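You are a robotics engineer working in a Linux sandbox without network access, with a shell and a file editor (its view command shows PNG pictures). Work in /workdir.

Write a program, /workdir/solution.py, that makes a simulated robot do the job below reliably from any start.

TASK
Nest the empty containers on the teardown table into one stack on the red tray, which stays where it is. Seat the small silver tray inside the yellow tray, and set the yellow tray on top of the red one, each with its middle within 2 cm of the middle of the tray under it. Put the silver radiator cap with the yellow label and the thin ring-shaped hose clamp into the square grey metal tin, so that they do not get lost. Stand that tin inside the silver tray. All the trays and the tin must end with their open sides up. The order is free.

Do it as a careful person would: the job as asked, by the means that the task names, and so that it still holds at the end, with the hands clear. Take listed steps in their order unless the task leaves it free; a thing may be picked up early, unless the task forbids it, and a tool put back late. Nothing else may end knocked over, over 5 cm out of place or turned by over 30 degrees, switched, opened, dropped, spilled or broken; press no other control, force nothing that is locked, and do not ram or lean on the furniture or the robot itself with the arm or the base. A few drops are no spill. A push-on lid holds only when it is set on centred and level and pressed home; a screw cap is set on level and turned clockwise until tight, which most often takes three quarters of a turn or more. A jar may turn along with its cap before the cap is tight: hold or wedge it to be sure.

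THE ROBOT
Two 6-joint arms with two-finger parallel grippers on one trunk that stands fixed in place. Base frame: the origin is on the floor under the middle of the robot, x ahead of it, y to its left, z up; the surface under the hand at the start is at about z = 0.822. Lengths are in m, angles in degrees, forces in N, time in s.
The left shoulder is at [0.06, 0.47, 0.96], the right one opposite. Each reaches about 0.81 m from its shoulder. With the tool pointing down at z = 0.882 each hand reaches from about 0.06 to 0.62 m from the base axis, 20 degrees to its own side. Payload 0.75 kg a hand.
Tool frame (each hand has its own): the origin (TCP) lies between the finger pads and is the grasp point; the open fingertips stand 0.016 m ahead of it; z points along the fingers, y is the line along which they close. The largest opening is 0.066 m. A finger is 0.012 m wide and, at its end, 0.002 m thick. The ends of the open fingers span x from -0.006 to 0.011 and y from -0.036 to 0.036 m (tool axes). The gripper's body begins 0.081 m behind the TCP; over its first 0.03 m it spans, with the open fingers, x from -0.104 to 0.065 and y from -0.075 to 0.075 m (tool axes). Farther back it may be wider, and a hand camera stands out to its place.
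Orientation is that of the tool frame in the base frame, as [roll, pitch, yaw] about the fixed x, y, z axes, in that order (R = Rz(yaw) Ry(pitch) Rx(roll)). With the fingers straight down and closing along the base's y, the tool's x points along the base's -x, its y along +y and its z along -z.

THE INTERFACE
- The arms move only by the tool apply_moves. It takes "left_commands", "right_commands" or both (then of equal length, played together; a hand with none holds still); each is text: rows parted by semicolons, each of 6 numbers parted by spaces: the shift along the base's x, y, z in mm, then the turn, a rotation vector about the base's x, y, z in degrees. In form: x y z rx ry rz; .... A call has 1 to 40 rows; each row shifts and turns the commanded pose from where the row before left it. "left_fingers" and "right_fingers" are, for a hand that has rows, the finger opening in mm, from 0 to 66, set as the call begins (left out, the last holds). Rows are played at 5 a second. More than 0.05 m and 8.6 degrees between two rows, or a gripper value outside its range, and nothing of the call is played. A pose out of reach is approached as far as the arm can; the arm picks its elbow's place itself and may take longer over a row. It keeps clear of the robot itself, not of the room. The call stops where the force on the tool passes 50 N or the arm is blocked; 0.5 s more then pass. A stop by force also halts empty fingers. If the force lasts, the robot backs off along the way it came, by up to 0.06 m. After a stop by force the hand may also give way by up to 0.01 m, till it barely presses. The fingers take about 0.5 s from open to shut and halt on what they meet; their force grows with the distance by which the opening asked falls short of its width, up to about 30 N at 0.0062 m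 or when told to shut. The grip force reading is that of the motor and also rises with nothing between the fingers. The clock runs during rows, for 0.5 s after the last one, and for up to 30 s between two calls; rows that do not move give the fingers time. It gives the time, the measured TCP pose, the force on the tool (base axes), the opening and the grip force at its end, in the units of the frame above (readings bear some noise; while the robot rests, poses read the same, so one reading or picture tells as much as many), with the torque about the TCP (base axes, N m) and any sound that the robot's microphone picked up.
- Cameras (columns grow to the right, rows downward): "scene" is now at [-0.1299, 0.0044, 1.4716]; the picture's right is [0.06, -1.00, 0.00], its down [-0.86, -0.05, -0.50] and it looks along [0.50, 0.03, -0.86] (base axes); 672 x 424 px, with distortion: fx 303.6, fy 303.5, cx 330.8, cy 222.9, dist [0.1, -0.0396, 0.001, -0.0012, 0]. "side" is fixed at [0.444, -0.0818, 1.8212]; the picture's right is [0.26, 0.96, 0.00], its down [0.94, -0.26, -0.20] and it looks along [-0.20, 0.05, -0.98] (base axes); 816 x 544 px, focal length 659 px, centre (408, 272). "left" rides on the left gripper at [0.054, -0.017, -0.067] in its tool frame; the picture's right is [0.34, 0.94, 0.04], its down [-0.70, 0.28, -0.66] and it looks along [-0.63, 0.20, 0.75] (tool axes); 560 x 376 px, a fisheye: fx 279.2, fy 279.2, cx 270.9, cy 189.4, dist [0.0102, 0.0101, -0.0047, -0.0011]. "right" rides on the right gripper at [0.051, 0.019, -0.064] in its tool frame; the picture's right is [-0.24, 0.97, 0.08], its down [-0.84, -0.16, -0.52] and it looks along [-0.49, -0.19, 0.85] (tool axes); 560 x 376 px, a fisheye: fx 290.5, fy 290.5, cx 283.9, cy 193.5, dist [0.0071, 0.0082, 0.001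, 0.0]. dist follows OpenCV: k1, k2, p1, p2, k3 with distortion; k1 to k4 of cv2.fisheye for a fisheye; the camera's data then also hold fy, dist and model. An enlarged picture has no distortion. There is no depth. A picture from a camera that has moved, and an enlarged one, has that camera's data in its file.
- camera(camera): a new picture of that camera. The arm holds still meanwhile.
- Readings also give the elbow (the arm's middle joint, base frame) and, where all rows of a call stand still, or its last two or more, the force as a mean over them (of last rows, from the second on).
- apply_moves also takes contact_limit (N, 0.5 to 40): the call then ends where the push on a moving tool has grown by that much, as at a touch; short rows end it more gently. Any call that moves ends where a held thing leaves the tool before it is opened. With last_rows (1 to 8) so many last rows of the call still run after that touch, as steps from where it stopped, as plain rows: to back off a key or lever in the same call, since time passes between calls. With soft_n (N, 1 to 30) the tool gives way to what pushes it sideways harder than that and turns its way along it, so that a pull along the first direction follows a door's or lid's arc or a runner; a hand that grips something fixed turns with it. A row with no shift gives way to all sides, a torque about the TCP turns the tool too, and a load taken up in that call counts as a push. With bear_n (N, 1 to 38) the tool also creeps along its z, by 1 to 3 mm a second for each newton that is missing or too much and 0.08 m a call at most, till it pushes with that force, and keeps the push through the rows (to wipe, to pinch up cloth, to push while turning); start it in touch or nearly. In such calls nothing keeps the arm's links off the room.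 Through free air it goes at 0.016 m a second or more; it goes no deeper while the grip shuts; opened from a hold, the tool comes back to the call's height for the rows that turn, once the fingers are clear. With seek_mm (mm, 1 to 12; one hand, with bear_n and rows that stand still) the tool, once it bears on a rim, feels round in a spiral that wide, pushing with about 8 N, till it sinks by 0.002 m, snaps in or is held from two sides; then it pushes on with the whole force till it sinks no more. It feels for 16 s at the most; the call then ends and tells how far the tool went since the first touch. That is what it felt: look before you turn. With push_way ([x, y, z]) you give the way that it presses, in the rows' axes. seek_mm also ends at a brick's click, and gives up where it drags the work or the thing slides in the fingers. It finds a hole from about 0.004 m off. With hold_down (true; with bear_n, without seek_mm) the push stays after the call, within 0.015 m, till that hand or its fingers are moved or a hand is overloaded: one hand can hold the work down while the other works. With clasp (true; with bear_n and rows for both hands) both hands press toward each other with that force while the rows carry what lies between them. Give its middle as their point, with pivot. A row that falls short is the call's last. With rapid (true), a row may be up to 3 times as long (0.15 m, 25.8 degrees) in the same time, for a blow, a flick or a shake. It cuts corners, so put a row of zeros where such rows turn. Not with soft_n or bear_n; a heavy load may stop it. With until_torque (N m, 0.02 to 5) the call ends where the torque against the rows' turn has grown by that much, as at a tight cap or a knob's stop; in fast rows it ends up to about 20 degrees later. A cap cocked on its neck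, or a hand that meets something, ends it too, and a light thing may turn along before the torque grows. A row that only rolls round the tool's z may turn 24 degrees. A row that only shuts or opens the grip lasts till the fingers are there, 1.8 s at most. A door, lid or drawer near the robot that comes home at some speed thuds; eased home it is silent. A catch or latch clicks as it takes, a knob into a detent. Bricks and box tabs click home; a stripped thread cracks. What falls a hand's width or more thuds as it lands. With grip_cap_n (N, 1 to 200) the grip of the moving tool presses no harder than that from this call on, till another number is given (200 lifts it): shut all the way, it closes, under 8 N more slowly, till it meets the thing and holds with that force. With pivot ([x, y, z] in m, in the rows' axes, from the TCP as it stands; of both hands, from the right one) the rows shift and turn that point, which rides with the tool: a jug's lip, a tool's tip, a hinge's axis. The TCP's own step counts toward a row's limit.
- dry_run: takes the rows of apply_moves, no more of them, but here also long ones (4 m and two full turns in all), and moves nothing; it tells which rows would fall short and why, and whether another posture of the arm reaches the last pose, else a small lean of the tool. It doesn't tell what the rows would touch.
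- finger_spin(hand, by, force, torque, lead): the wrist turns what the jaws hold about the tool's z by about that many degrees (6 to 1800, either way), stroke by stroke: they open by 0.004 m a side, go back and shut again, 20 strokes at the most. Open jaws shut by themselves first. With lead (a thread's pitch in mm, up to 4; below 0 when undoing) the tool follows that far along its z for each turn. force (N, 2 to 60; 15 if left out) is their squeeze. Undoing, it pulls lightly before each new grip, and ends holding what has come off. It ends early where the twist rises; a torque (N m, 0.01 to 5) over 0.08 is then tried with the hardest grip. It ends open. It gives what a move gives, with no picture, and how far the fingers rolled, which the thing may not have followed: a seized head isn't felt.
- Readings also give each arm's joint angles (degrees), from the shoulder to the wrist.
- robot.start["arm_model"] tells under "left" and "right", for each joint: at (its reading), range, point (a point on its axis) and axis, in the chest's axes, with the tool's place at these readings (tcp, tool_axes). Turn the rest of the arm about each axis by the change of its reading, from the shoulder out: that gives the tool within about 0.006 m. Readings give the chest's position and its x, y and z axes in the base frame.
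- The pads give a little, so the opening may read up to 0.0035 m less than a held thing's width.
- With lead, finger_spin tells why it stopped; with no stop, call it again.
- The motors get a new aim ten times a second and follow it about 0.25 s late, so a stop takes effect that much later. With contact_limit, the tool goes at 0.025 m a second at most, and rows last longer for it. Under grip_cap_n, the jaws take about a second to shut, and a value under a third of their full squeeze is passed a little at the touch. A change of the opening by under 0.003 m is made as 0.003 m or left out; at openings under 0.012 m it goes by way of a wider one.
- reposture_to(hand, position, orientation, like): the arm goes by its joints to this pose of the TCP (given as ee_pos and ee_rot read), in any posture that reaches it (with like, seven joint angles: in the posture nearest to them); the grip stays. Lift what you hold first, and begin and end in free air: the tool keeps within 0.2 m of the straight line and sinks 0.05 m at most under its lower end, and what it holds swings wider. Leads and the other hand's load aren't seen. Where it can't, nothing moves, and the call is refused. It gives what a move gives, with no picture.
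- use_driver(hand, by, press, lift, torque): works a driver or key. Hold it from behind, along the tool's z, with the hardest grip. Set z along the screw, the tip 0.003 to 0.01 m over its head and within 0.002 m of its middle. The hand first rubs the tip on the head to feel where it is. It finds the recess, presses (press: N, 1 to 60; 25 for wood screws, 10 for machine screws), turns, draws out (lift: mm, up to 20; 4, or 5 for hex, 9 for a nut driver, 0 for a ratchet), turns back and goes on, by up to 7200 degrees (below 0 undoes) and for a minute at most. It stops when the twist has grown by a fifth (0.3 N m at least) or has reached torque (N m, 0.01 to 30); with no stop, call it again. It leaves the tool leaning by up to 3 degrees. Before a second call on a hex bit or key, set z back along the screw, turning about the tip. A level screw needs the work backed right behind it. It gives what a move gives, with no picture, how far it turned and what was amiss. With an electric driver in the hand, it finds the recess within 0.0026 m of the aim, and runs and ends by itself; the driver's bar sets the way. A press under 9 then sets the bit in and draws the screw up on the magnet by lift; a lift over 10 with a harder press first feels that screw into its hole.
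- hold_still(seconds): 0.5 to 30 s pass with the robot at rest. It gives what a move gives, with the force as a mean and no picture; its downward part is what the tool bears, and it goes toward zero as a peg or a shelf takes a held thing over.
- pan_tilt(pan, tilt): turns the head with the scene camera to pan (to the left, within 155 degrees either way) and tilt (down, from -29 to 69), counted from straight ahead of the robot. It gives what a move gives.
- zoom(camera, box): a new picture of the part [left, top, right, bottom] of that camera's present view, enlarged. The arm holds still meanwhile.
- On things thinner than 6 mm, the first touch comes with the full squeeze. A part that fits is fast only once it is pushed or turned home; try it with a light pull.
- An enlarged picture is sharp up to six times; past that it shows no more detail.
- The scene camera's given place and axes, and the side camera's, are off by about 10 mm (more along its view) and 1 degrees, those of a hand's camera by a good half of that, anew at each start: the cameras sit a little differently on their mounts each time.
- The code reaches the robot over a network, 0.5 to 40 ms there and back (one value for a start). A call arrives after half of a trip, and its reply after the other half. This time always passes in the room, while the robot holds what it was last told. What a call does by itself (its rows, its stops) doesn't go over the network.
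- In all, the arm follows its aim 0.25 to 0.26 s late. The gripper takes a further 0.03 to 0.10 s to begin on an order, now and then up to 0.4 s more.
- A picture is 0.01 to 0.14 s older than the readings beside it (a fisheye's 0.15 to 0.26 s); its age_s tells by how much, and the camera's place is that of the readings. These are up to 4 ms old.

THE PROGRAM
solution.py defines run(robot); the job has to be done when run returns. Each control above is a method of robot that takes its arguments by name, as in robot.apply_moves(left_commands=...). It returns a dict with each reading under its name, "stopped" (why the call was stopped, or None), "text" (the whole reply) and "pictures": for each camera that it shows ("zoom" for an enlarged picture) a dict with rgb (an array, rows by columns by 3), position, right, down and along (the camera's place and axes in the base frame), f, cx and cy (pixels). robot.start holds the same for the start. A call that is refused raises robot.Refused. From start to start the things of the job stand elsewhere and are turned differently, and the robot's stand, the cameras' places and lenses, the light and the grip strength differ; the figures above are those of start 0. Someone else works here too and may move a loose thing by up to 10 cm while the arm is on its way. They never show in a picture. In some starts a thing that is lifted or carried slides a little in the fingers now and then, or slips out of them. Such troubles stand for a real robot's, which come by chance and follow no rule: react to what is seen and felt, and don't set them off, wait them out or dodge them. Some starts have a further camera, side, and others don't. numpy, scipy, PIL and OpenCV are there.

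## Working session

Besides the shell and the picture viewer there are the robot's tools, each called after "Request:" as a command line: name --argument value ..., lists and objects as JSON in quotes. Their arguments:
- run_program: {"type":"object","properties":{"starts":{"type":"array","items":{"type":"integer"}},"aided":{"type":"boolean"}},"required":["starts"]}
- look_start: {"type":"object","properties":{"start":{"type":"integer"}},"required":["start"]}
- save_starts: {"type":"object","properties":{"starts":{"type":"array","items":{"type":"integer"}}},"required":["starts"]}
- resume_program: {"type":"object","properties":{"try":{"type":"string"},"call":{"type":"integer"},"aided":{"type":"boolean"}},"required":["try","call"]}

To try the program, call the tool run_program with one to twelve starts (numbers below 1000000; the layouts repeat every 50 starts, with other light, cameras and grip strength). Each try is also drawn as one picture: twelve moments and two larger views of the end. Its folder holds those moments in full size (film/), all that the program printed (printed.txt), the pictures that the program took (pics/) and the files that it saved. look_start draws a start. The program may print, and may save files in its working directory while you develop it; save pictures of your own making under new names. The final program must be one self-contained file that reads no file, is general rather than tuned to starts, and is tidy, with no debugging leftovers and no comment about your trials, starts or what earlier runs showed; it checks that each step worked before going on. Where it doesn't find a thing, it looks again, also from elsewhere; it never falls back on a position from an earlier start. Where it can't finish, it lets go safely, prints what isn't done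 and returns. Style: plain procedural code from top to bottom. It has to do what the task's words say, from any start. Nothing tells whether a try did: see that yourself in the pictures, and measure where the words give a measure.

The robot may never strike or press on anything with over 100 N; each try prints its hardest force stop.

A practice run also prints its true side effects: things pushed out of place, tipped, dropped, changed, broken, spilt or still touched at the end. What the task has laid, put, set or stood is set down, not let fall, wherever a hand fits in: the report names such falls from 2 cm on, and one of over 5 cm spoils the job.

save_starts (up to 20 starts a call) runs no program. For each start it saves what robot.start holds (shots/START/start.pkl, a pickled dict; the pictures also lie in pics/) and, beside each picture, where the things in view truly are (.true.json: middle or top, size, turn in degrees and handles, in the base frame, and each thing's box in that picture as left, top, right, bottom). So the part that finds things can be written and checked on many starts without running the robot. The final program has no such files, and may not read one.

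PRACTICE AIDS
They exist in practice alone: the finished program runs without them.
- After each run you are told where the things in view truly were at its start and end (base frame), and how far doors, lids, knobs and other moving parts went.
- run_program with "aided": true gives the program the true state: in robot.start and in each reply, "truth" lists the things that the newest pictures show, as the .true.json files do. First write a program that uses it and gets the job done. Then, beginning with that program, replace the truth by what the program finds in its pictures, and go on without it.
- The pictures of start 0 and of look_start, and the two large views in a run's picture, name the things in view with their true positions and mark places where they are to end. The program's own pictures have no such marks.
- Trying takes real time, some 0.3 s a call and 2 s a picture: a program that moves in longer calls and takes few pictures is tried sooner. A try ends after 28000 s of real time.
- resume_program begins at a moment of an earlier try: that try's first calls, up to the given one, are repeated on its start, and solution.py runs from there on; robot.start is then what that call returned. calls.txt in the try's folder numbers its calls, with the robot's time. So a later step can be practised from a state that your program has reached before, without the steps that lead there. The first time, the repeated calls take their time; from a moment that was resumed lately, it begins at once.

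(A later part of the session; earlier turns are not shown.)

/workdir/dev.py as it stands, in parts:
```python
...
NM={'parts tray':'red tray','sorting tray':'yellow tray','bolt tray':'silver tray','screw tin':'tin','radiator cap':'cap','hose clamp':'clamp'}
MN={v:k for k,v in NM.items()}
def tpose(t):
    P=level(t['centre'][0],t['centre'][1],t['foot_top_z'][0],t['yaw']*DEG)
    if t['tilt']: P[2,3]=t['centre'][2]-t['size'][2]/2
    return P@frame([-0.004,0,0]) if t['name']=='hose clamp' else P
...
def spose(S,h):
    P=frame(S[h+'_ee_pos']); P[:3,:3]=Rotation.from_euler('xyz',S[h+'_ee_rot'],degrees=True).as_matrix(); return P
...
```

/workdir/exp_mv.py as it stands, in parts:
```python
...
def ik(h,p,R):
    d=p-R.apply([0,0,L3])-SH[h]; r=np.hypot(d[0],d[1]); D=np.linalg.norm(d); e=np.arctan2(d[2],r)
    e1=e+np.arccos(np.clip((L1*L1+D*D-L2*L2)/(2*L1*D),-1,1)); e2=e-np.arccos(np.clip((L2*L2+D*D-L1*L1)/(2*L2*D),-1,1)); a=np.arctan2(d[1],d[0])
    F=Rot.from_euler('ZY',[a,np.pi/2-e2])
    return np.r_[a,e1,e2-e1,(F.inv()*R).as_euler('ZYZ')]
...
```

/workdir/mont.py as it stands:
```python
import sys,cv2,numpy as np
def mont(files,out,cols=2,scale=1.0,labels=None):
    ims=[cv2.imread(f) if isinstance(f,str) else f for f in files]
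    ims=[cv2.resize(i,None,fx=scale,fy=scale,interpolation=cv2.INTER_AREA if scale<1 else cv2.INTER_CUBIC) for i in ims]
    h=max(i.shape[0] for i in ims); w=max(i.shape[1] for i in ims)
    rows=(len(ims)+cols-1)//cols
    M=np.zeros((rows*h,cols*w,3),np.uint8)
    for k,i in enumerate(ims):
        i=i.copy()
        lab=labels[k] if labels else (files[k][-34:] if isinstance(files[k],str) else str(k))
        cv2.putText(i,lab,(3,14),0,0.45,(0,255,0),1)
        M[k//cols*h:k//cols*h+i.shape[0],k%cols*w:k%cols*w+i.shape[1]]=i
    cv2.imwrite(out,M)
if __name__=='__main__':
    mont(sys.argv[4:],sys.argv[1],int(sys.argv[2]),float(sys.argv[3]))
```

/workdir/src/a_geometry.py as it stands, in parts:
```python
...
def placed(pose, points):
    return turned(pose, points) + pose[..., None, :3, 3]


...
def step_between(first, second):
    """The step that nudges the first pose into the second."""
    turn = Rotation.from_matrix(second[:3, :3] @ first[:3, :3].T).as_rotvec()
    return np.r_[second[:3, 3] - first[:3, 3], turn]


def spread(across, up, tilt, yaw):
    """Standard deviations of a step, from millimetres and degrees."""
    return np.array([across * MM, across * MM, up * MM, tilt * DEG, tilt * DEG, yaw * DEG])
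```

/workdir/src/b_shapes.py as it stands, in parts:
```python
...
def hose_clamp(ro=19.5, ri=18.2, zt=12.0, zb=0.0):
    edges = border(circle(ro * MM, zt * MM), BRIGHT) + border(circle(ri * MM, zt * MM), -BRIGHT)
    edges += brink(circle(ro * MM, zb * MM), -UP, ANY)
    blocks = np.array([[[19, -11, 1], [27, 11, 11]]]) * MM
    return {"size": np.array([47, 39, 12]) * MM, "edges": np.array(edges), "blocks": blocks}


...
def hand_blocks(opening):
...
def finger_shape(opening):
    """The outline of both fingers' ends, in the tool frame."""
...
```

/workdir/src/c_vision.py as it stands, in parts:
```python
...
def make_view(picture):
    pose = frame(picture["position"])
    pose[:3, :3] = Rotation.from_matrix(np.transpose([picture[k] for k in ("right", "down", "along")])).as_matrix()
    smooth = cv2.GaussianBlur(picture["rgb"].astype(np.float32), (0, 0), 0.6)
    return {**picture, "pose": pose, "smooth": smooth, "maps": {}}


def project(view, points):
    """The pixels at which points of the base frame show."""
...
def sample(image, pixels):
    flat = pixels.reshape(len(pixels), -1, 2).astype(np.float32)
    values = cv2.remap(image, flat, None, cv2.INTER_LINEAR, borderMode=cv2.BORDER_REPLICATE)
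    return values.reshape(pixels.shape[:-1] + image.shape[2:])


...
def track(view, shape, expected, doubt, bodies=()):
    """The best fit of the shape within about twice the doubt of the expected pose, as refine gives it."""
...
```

```bash
cd /workdir && rm fits_hand.pkl fits_scene.pkl; cat t2.py t3.py t4.py t5.py; ls runs runs/005_start1 runs/005_start1/pics; python3 -c "
import pickle
d=pickle.load(open('shots/0/start.pkl','rb'))
print(d.keys()); print(d['arm_model'])
print({k:v for k,v in d['pictures']['scene'].items() if k!='rgb'})
print({k:v for k,v in d['pictures']['left'].items() if k!='rgb'})
"; cat shots/0/pics/000_scene.true.json | head -c 3000
```

```text
from dev import *
from scipy.optimize import least_squares
# true scene camera from bearings, then per-object depth error
R={n:[] for n in SHAPES}; FITS=[]
for f in sorted(glob.glob('runs/005*/log.pkl')):
    F=[]
    for l in pickle.load(open(f,'rb'))['LOG']:
        if l['tag'].startswith('zoom'):
            n=NM[l['tag'][5:]]; v=make_view(l['pic']); P=tpose(l['T'][MN[n]])
            Q,m,H=track(v,SHAPES[n],P,spread(15,15,1.5,3)); Q,m,H=refine(v,SHAPES[n],Q,Q,spread(50,50,3,3),slacks=(1,.7,.7)); v['maps']={}; F.append((n,v,P,Q,m))
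    C=F[0][1]['pose']
    def res(x):
        r=[]
        for n,v,P,Q,m in F:
            top=np.array([[0,0,SHAPES[n]['size'][2]*0.7]])
            a=placed(inv(nudged(C,x))@P,top)[0]; b=placed(inv(C)@Q,top)[0]
            r+=list((a/norm(a)-b/norm(b))/0.0005)
        return np.r_[r,x/spread(10,10,1,1)]
    o=least_squares(res,np.zeros(6)); print(f[9:16],o.x*U,'rms',np.sqrt(np.mean(o.fun**2)).round(2))
    for n,v,P,Q,m in F:
        Ct=nudged(C,o.x); Q2=Ct@inv(C)@Q; ray=P[:3,3]-Ct[:3,3]; ray/=norm(ray); e=step_between(P,Q2)
        R[n].append(np.r_[e[:3]@ray/MM,e[3:]/DEG,m*100]); FITS.append((n,{**v,'pose':Ct},P))
for n in R: print(n.ljust(12),np.mean(R[n],0),np.std(R[n],0),np.array(R[n])[:,0])
pickle.dump(FITS,open('fits_scene.pkl','wb'))
from dev import *
F=pickle.load(open('fits_scene.pkl','rb'))
def ev(n,sh,tag):
    R=[]
    for m,v,P in F:
        if m!=n: continue
        Q,s,H=refine(v,sh,P,P,spread(2,2,0.5,1),slacks=(2,1)); Q,s,H=refine(v,sh,Q,P,spread(50,50,3,3),slacks=(2,1,.7,.7))
        ray=P[:3,3]-v['pose'][:3,3]; ray/=norm(ray); e=step_between(P,Q); R.append(np.r_[e[:3]@ray/MM,e[3:]/DEG,s*100])
    print(n.ljust(12),str(tag).ljust(22),np.mean(R,0),np.std(R,0))
for n,c in(('red tray',RED),('yellow tray',YELLOW)):
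    for i in (0.1,0.25,0.4): ev(n,container(.2,.14,.04,.004,c,inset=i*MM),i)
for n,d in(('silver tray',(.13,.1,.028)),('tin',(.08,.08,.07))):
    for w,b,dr,i in((4,0.7,0.3,.3),(4,0.9,0.3,.3),(4,1.1,0.3,.3),(4,0.9,0,.3),(4,0.9,0,.1),(3.5,0.7,0.,.2)): ev(n,container(*d,w*MM,bevel=b*MM,drop=dr*MM,inset=i*MM),(w,b,dr,i))
from dev import *
import dev
data=[]
for s in range(30):
    st=pickle.load(open(f'shots/{s}/start.pkl','rb'))
    for h in('left','right'):
        v=make_view(st['pictures'][h]); v['pose']=inv(spose(st,h))@v['pose']; d=spread(5,5,0.6,0.6)
        Q,m,H=track(v,finger_shape(0.066),np.eye(4),d); v['maps']={}
        data.append([v,Q,np.eye(4),d*2,(),0.066])
C=np.array([d[0]['pose'][:3,3] for d in data])*1000; print(C.min(0),C.max(0))
def make(x,op): dev.FING[:]=x; return finger_shape(op)
x=FING.copy()
for sl in (3,2,1,1):
    x,ms=calib(make,x,data,[1,1,1,1,.05,.05,.05,.05],sl); print(x.round(3).tolist(),np.percentile(ms,[0,10,50])*100)
make(x,0.066)
E=np.array([step_between(np.eye(4),d[1])*U for d in data]); print(E.mean(0),E.std(0),abs(E).max(0))
o=np.argsort(ms); mont([draw(data[i][0],finger_shape(0.066),data[i][1]) for i in list(o[:4])+list(o[30:32])],'v/a.png',3,1)
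from dev import *
OUT=[]
for f in sorted(glob.glob('runs/005*/log.pkl')):
    D=pickle.load(open(f,'rb')); st=D['start']; mount={}; given={}
    for h in('left','right'):
        v=make_view(st['pictures'][h]); v['pose']=given[h]=inv(spose(st,h))@v['pose']
        Q,m,H=track(v,finger_shape(0.066),np.eye(4),spread(6,6,1,1)); mount[h]=inv(Q)@v['pose']
    for l in D['LOG']:
        if l['tag'].startswith(('high','low')):
            h=l['cam']; n=NM[l['tag'].split(' ',1)[1]]; v=make_view(l['pic']); tool=spose(l['S'],h); v['pose']=tool@mount[h]
            P=tpose(l['T'][MN[n]]); B=[(tool,hand_blocks(l['S'][h+'_opening']),0)]
            Q,m,H=track(v,SHAPES[n],P,spread(8,6,2,3),B); v['maps']={}
            true=P@inv(Q)@tool
            OUT.append(dict(n=n,v=v,P=P,Q=Q,m=m,B=B,tag=f[9:16]+l['tag'],tool=tool,h=h))
            if f[9:16] in('start1/','start11','start2/','start5/'): print(f[9:16],l['tag'].ljust(18),'obj',step_between(P,Q)*U,'%.2f'%m,'tool',step_between(tool,true)[:3]*1000 if SHAPES[n].get('wall') else '')
pickle.dump(OUT,open('fits_hand.pkl','wb'))
O=sorted(OUT,key=lambda o:o['m'])[:12]
mont([draw(o['v'],SHAPES[o['n']],o['Q'],o['B']) for o in O],'v/a.png',4,0.85,[o['tag']+' %.2f'%o['m'] for o in O])
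runs:
003_start0
004_start0
005_start1
005_start11
005_start14
005_start2
005_start3
005_start4
005_start5
005_start8
006_start13
006_start7

runs/005_start1:
calls.txt
film
film.png
log.pkl
pics
printed.txt
solution.py

runs/005_start1/pics:
000_left.json
000_left.png
000_right.json
000_right.png
000_scene.json
000_scene.png
000_side.json
000_side.png
006_scene.json
006_scene.png
007_zoom.json
007_zoom.png
008_zoom.json
008_zoom.png
009_zoom.json
009_zoom.png
010_zoom.json
010_zoom.png
011_zoom.json
011_zoom.png
012_zoom.json
012_zoom.png
013_zoom.json
013_zoom.png
014_zoom.json
014_zoom.png
020_left.json
020_left.png
025_left.json
025_left.png
026_zoom.json
026_zoom.png
034_left.json
034_left.png
039_left.json
039_left.png
040_zoom.json
040_zoom.png
052_right.json
052_right.png
057_right.json
057_right.png
058_zoom.json
058_zoom.png
066_right.json
066_right.png
070_right.json
070_right.png
071_zoom.json
071_zoom.png
079_right.json
079_right.png
084_right.json
084_right.png
085_zoom.json
085_zoom.png
dict_keys(['stopped', 'text', 'time', 'left_ee_pos', 'left_ee_rot', 'left_force', 'left_ft_torque', 'left_opening', 'left_grip_force', 'left_joint angles', 'left_elbow', 'right_ee_pos', 'right_ee_rot', 'right_force', 'right_ft_torque', 'right_opening', 'right_grip_force', 'right_joint angles', 'right_elbow', 'chest position', 'chest axes', 'head pan, tilt', 'pictures', 'arm_model'])
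{'left': {'at': [60.85, 20.47, 0.0, 58.71, 0.02, 101.67, 60.74], 'range': [[-175.0, 175.0], [-104.0, 70.0], [0.0, 0.0], [2.0, 178.0], [-175.0, 175.0], [-105.0, 126.0], [-175.0, 175.0]], 'point': [[0.06, 0.47, -0.048], [0.06, 0.47, 0.0], [0.06, 0.47, 0.0], [0.1383, 0.3297, 0.2602], [0.234, 0.1581, 0.2978], [0.2818, 0.0723, 0.3166], [0.281, 0.0736, 0.2118]], 'axis': [[0.0, 0.0, -1.0], [0.8734, 0.4871, 0.0], [0.0, 0.0, 0.0], [0.8734, 0.4871, 0.0], [-0.4784, 0.8578, -0.1877], [0.8734, 0.487, -0.0003], [0.0074, -0.0128, 0.9999]], 'slides': [False, False, False, False, False, False, False], 'tcp': [0.2804, 0.0749, 0.1168], 'tool_axes': [[-1.0, 0.0011, 0.0066], [0.0012, 0.9999, 0.0128], [-0.0066, 0.0128, -0.9999]]}, 'right': {'at': [49.7, 4.95, 0.0, 73.24, 0.01, 102.39, 49.62], 'range': [[-175.0, 175.0], [-104.0, 70.0], [0.0, 0.0], [2.0, 178.0], [-175.0, 175.0], [-105.0, 126.0], [-175.0, 175.0]], 'point': [[0.06, -0.47, -0.0481], [0.06, -0.47, 0.0], [0.06, -0.47, 0.0], [0.1151, -0.405, 0.2937], [0.2417, -0.2557, 0.3347], [0.3051, -0.1811, 0.3551], [0.3044, -0.1819, 0.2504]], 'axis': [[0.0, 0.0, 1.0], [-0.7626, 0.6469, 0.0], [0.0, 0.0, 0.0], [-0.7626, 0.6469, 0.0], [0.6332, 0.7465, 0.2046], [-0.7626, 0.6468, 0.0002], [-0.0068, -0.0077, -0.9999]], 'slides': [False, False, False, False, False, False, False], 'tcp': [0.3038, -0.1826, 0.1554], 'tool_axes': [[-1.0, -0.0006, 0.006], [-0.0006, 1.0, -0.0077], [-0.006, -0.0077, -1.0]]}}
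{'position': array([-0.1299,  0.0044,  1.4716]), 'right': array([ 0.0558, -0.9984,  0.    ]), 'down': array([-0.8637, -0.0482, -0.5017]), 'along': array([ 0.5009,  0.028 , -0.865 ]), 'f': 303.6, 'cx': 330.8, 'cy': 222.9, 'fy': 303.5, 'dist': array([ 0.1   , -0.0396,  0.001 , -0.0012,  0.    ]), 'model': 'radial', 'age_s': 0.025}
{'position': array([0.2264, 0.0568, 1.1445]), 'right': array([-0.3422,  0.9393, -0.0258]), 'down': array([0.7005, 0.2734, 0.6593]), 'along': array([ 0.6263,  0.2076, -0.7515]), 'f': 279.2, 'cx': 270.9, 'cy': 189.4, 'fy': 279.2, 'dist': array([ 0.0102,  0.0101, -0.0047, -0.0011]), 'model': 'fisheye', 'age_s': 0.226}
{"time_s": 0.0, "things": [{"name": "bolt tray", "centre": [0.349, 0.233, 0.836], "size": [0.13, 0.1, 0.028], "yaw": -84.0, "tilt": 0, "foot_top_z": [0.822, 0.85], "box": [229, 161, 283, 198]}, {"name": "sorting tray", "centre": [0.493, 0.188, 0.842], "size": [0.2, 0.14, 0.04], "yaw": -87.0, "tilt": 0, "foot_top_z": [0.822, 0.862], "box": [240, 116, 316, 163]}, {"name": "parts tray", "centre": [0.473, -0.041, 0.842], "size": [0.2, 0.14, 0.04], "yaw": -87.0, "tilt": 0, "foot_top_z": [0.822, 0.862], "box": [324, 124, 399, 172]}, {"name": "radiator cap", "centre": [0.352, -0.197, 0.835], "size": [0.066, 0.045, 0.026], "yaw": -141.0, "tilt": 0, "foot_top_z": [0.822, 0.847], "box": [407, 175, 429, 195]}, {"name": "screw tin", "centre": [0.384, -0.293, 0.857], "size": [0.08, 0.08, 0.07], "yaw": -70.0, "tilt": 0, "foot_top_z": [0.822, 0.892], "box": [431, 148, 485, 196]}, {"name": "hose clamp", "centre": [0.341, 0.006, 0.828], "size": [0.047, 0.039, 0.012], "yaw": 126.0, "tilt": 0, "foot_top_z": [0.822, 0.834], "box": [332, 180, 350, 196]}]}
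```

```bash
cd /workdir && python3 - <<'E'
from dev import *
ims=[]
for s in (1,2,3,4,5,8):
    L=pickle.load(open(f'runs/005_start{s}/log.pkl','rb'))['LOG']
    ims.append(L[0]['pic']['rgb'][...,::-1])
mont(ims,'v/a.png',2)
E
```

```text
(no output)
```

View /workdir/v/a.png

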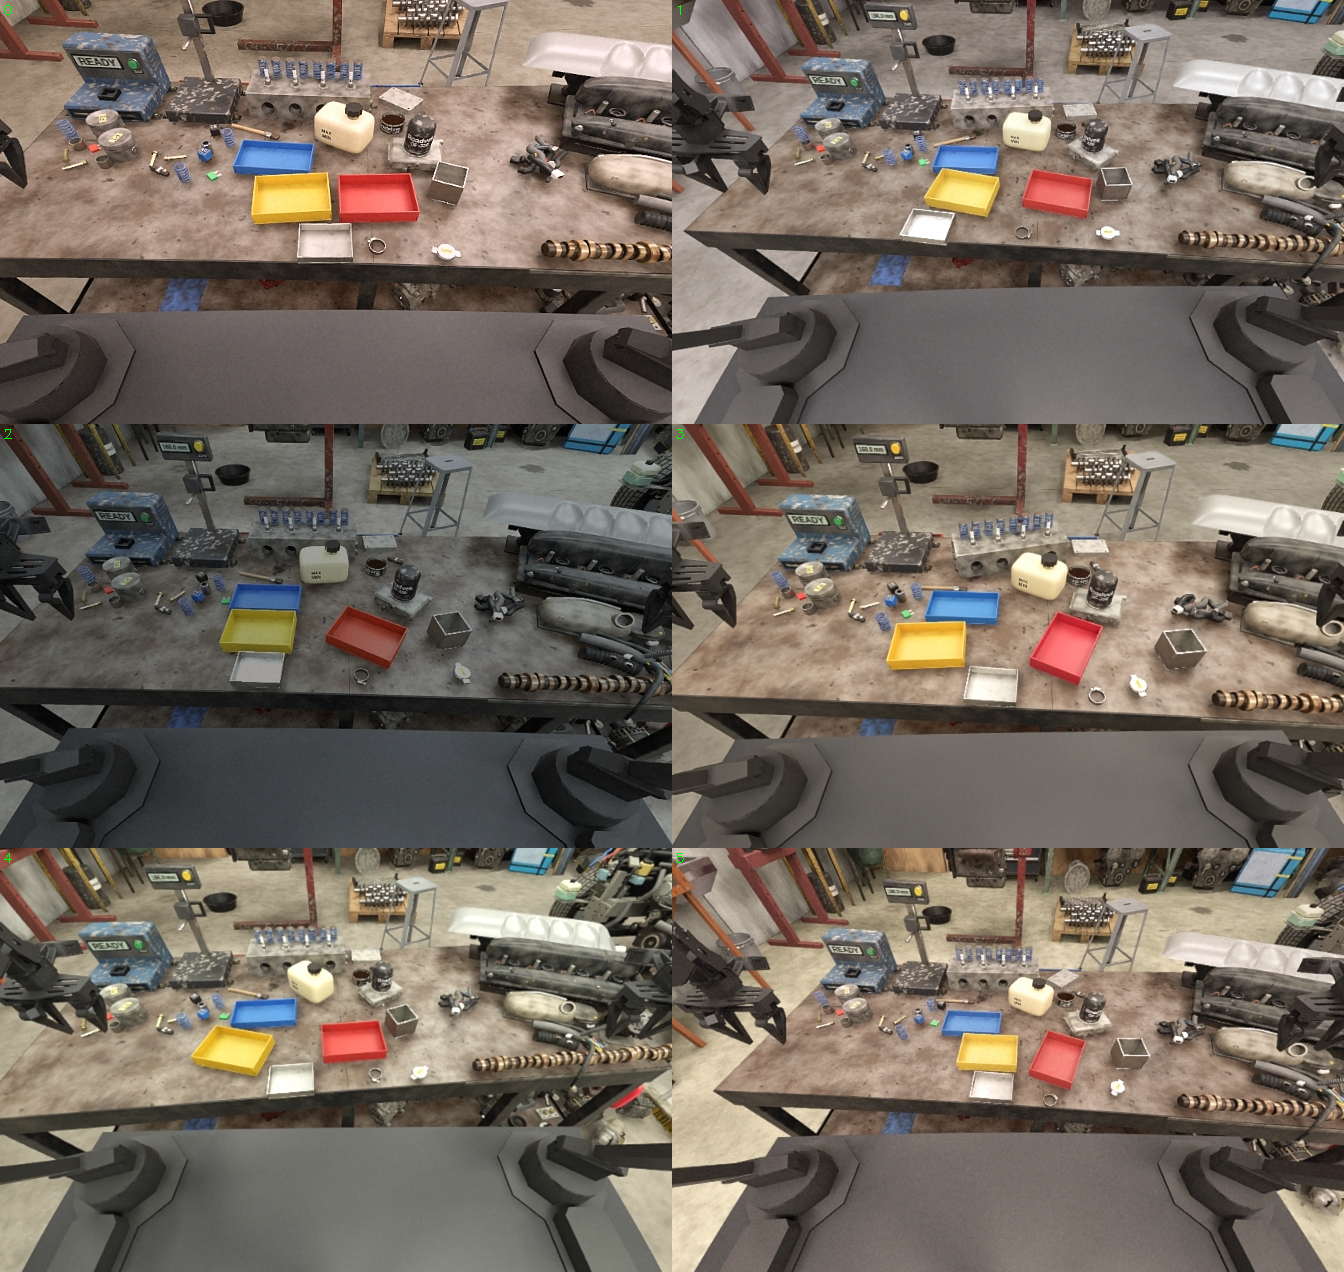

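```bash
cd /workdir && cat > t7.py <<'E'
from dev import *
Rot=Rotation
exec(open('exp_mv.py').read().split('def reach')[0])
OUT=[]
for f in sorted(glob.glob('runs/005*/log.pkl')):
    D=pickle.load(open(f,'rb')); st=D['start']; mount={}
    for h in('left','right'):
        v=make_view(st['pictures'][h]); v['pose']=inv(spose(st,h))@v['pose']
        Q,m,H=track(v,finger_shape(0.066),np.eye(4),spread(6,6,1,1)); mount[h]=inv(Q)@v['pose']
    T0={t['name']:t for t in st['truth']}
    L=[dict(tag='start '+n,cam=h,pic=st['pictures'][h],S=st,T=D['LOG'][0]['T']) for h,n in(('left','sorting tray'),('right','parts tray'))]+D['LOG']
    for hh in ('left','right'):
      for l in L:
        if l['tag'].startswith(('high','low','start')) and l['cam']==hh:
            h=l['cam']; n=NM[l['tag'].split(' ',1)[1]]
            if n in('cap','clamp'): continue
            v=make_view(l['pic']); tool=spose(l['S'],h); v['pose']=tool@mount[h]
            P=tpose(l['T'][MN[n]]); B=[(tool,hand_blocks(l['S'][h+'_opening']),0)]
            Q,m,H=track(v,SHAPES[n],P,spread(14,8,2.5,3),B); v['maps']={}
            e=step_between(tool,P@inv(Q)@tool); q=ik(h,tool[:3,3],Rot.from_matrix(tool[:3,:3]))
            A=Rot.from_euler('z',-q[0]); OUT.append((f,h,q,e,m,tool))
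            if f[9:16] in('start1/','start11','start2/','start5/','start14') and not l['tag'].startswith('high'):print(f[14:16],h[0],l['tag'][:9].ljust(9),(q/DEG).round().astype(int),'arm',A.apply(e[:3])/MM,A.apply(e[3:])/DEG,'tool',e[3:]@tool[:3,:3]/DEG,'%.2f'%m)
pickle.dump(OUT,open('errs.pkl','wb'))
E
python3 t7.py
```

```text
1/ l start sor [-62  49 -35   0 105 -62] arm [-3.3 -4.2  0.6] [-2.0 -1.6 -1.4] tool [2.4 1.0 1.4] 0.87
1/ l low sorti [-40  49 -72 -12  58  52] arm [ 3.6 -5.3  0.6] [-1.2 -2.1  0.4] tool [-0.8 -2.3 -0.2] 0.83
1/ l low bolt  [-70  33 -49  31  67  98] arm [-0.9 -5.6 -2.4] [-2.0 -0.2  0.2] tool [-0.6 -1.8 -0.6] 0.82
1/ r start par [ 49  75 -59   0 106  49] arm [-6.0 10.4 -6.4] [ 3.1 -2.5 -1.3] tool [-3.9  0.7  1.3] 0.87
1/ r low screw [ 23  52 -70   0  73 -45] arm [-0.4  2.4  0.3] [ 4.3 -0.9 -3.5] tool [-2.4 -3.7  3.5] 0.70
11 l start sor [-60  61 -48   0 104 -60] arm [ 0.1 -2.4 -0.4] [-1.8 -0.2  1.0] tool [ 1.1  1.5 -1.0] 0.86
11 l low sorti [-47  61 -96  34  36 -66] arm [-3.8  2.9 -1.8] [-2.0 -1.1  2.5] tool [ 0.6  0.5 -3.3] 0.85
11 l low bolt  [ -47   69 -104    0   54  -47] arm [-0.3  0.2  1.2] [-2.8  0.4  3.3] tool [ 1.6  2.3 -3.3] 0.81
11 r start par [ 60  70 -65   0  95  60] arm [5.3 0.3 3.4] [-1.0 -0.5  3.0] tool [ 0.1 -1.2 -3.0] 0.82
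11 r low screw [  27   75 -104    0   61   42] arm [ 2.1  0.7 -0.3] [-1.5 -0.6  3.7] tool [ 0.8 -1.4 -3.7] 0.73
14 l start sor [-60  69 -64   0  96 -60] arm [-2.7 -4.0 -1.1] [-0.5 -0.2  0.5] tool [ 0.5  0.4 -0.5] 0.81
14 l low sorti [-10  47 -72 -33  61 -89] arm [1.3 2.9 2.4] [-0.9  0.1  1.7] tool [ 0.6  0.9 -1.6] 0.79
14 l low bolt  [ -60   64 -103   40   45  -93] arm [-5.3  3.3  0.3] [-2.2 -0.2  1.6] tool [ 0.2  1.9 -1.9] 0.49
14 r start par [ 60  68 -63   0  96  60] arm [1.4 3.5 0.8] [ 0.3 -2.0  1.2] tool [-1.9 -0.8 -1.2] 0.86
14 r low screw [ 17  62 -84   0  68  57] arm [ 1.6  0.7 -0.5] [-0.1 -0.6  1.0] tool [-0.5 -0.4 -1.0] 0.76
2/ l start sor [-60  64 -56   0  98 -60] arm [ 7.0  6.1 -1.6] [ 6.3  0.6 -1.0] tool [-3.7 -5.2  0.9] 0.87
2/ l low sorti [-22  53 -82 -34  62 100] arm [ -5.1  -0.3 -10.2] [ 5.0  0.0 -4.6] tool [1.8 5.0 4.2] 0.84
2/ l low bolt  [-21  60 -91  -3  74 -11] arm [ 2.9  4.2 -1.4] [ 4.9  0.3 -4.3] tool [-5.8 -0.7  2.8] 0.82
2/ r start par [ 50  74 -70   0  95  50] arm [-2.2 -8.5  5.4] [-0.5  1.5 -3.8] tool [1.4 0.6 3.8] 0.82
2/ r low screw [ 25  36 -42 -14  91 -64] arm [ 0.3 -0.4  1.0] [-1.7  0.7 -3.7] tool [-0.9  1.8  3.7] 0.78
5/ l start sor [-60  64 -56   0  99 -60] arm [ 5.3 -9.8  1.1] [-1.3 -3.3  1.4] tool [ 3.6 -0.5 -1.4] 0.87
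5/ l low sorti [ -25   50  -72   16   73 -106] arm [-0.1 -4.8 -1.0] [-1.5 -3.2  1.1] tool [ 2.5  2.1 -1.8] 0.83
5/ l low bolt  [-67  57 -89  36  54 -93] arm [  3.4 -12.3   3.3] [-3.1 -4.3  0.2] tool [ 4.3  1.7 -2.7] 0.55
5/ r start par [ 60  70 -59   0 101  60] arm [ 1.1  3.4 -0.1] [ 0.6 -0.7 -0.5] tool [-0.9  0.2  0.5] 0.87
5/ r low screw [ 41  34 -40 -28  94 110] arm [-0.2 -1.4 -0.1] [ 1.3  0.4 -0.3] tool [ 0.9  1.1 -0.2] 0.63
```

```bash
cd /workdir && python3 - <<'E'
from dev import *
ims=[]
g=np.arange(-40,40,0.25)*MM
for f in sorted(glob.glob('runs/005*/log.pkl')):
    for l in pickle.load(open(f,'rb'))['LOG']:
        if l['tag']=='zoom hose clamp':
            v=make_view(l['pic']); P=tpose(l['T']['hose clamp'])
            Q,m,H=track(v,hose_clamp(19.86,18.44),P,spread(15,15,1,0.1))
            pts=np.stack([*np.meshgrid(g,-g),np.full((len(g),len(g)),0.012)],-1)
            im=sample(v['rgb'],project(v,placed(Q,pts.reshape(-1,3))).reshape(len(g),len(g),2))[...,::-1].copy()
            for k in range(0,320,40): im[k,::8]=(0,255,0); im[::8,k]=(0,255,0)
            ims.append(im)
mont(ims,'v/a.png',4)
E
```

```text
(no output)
```

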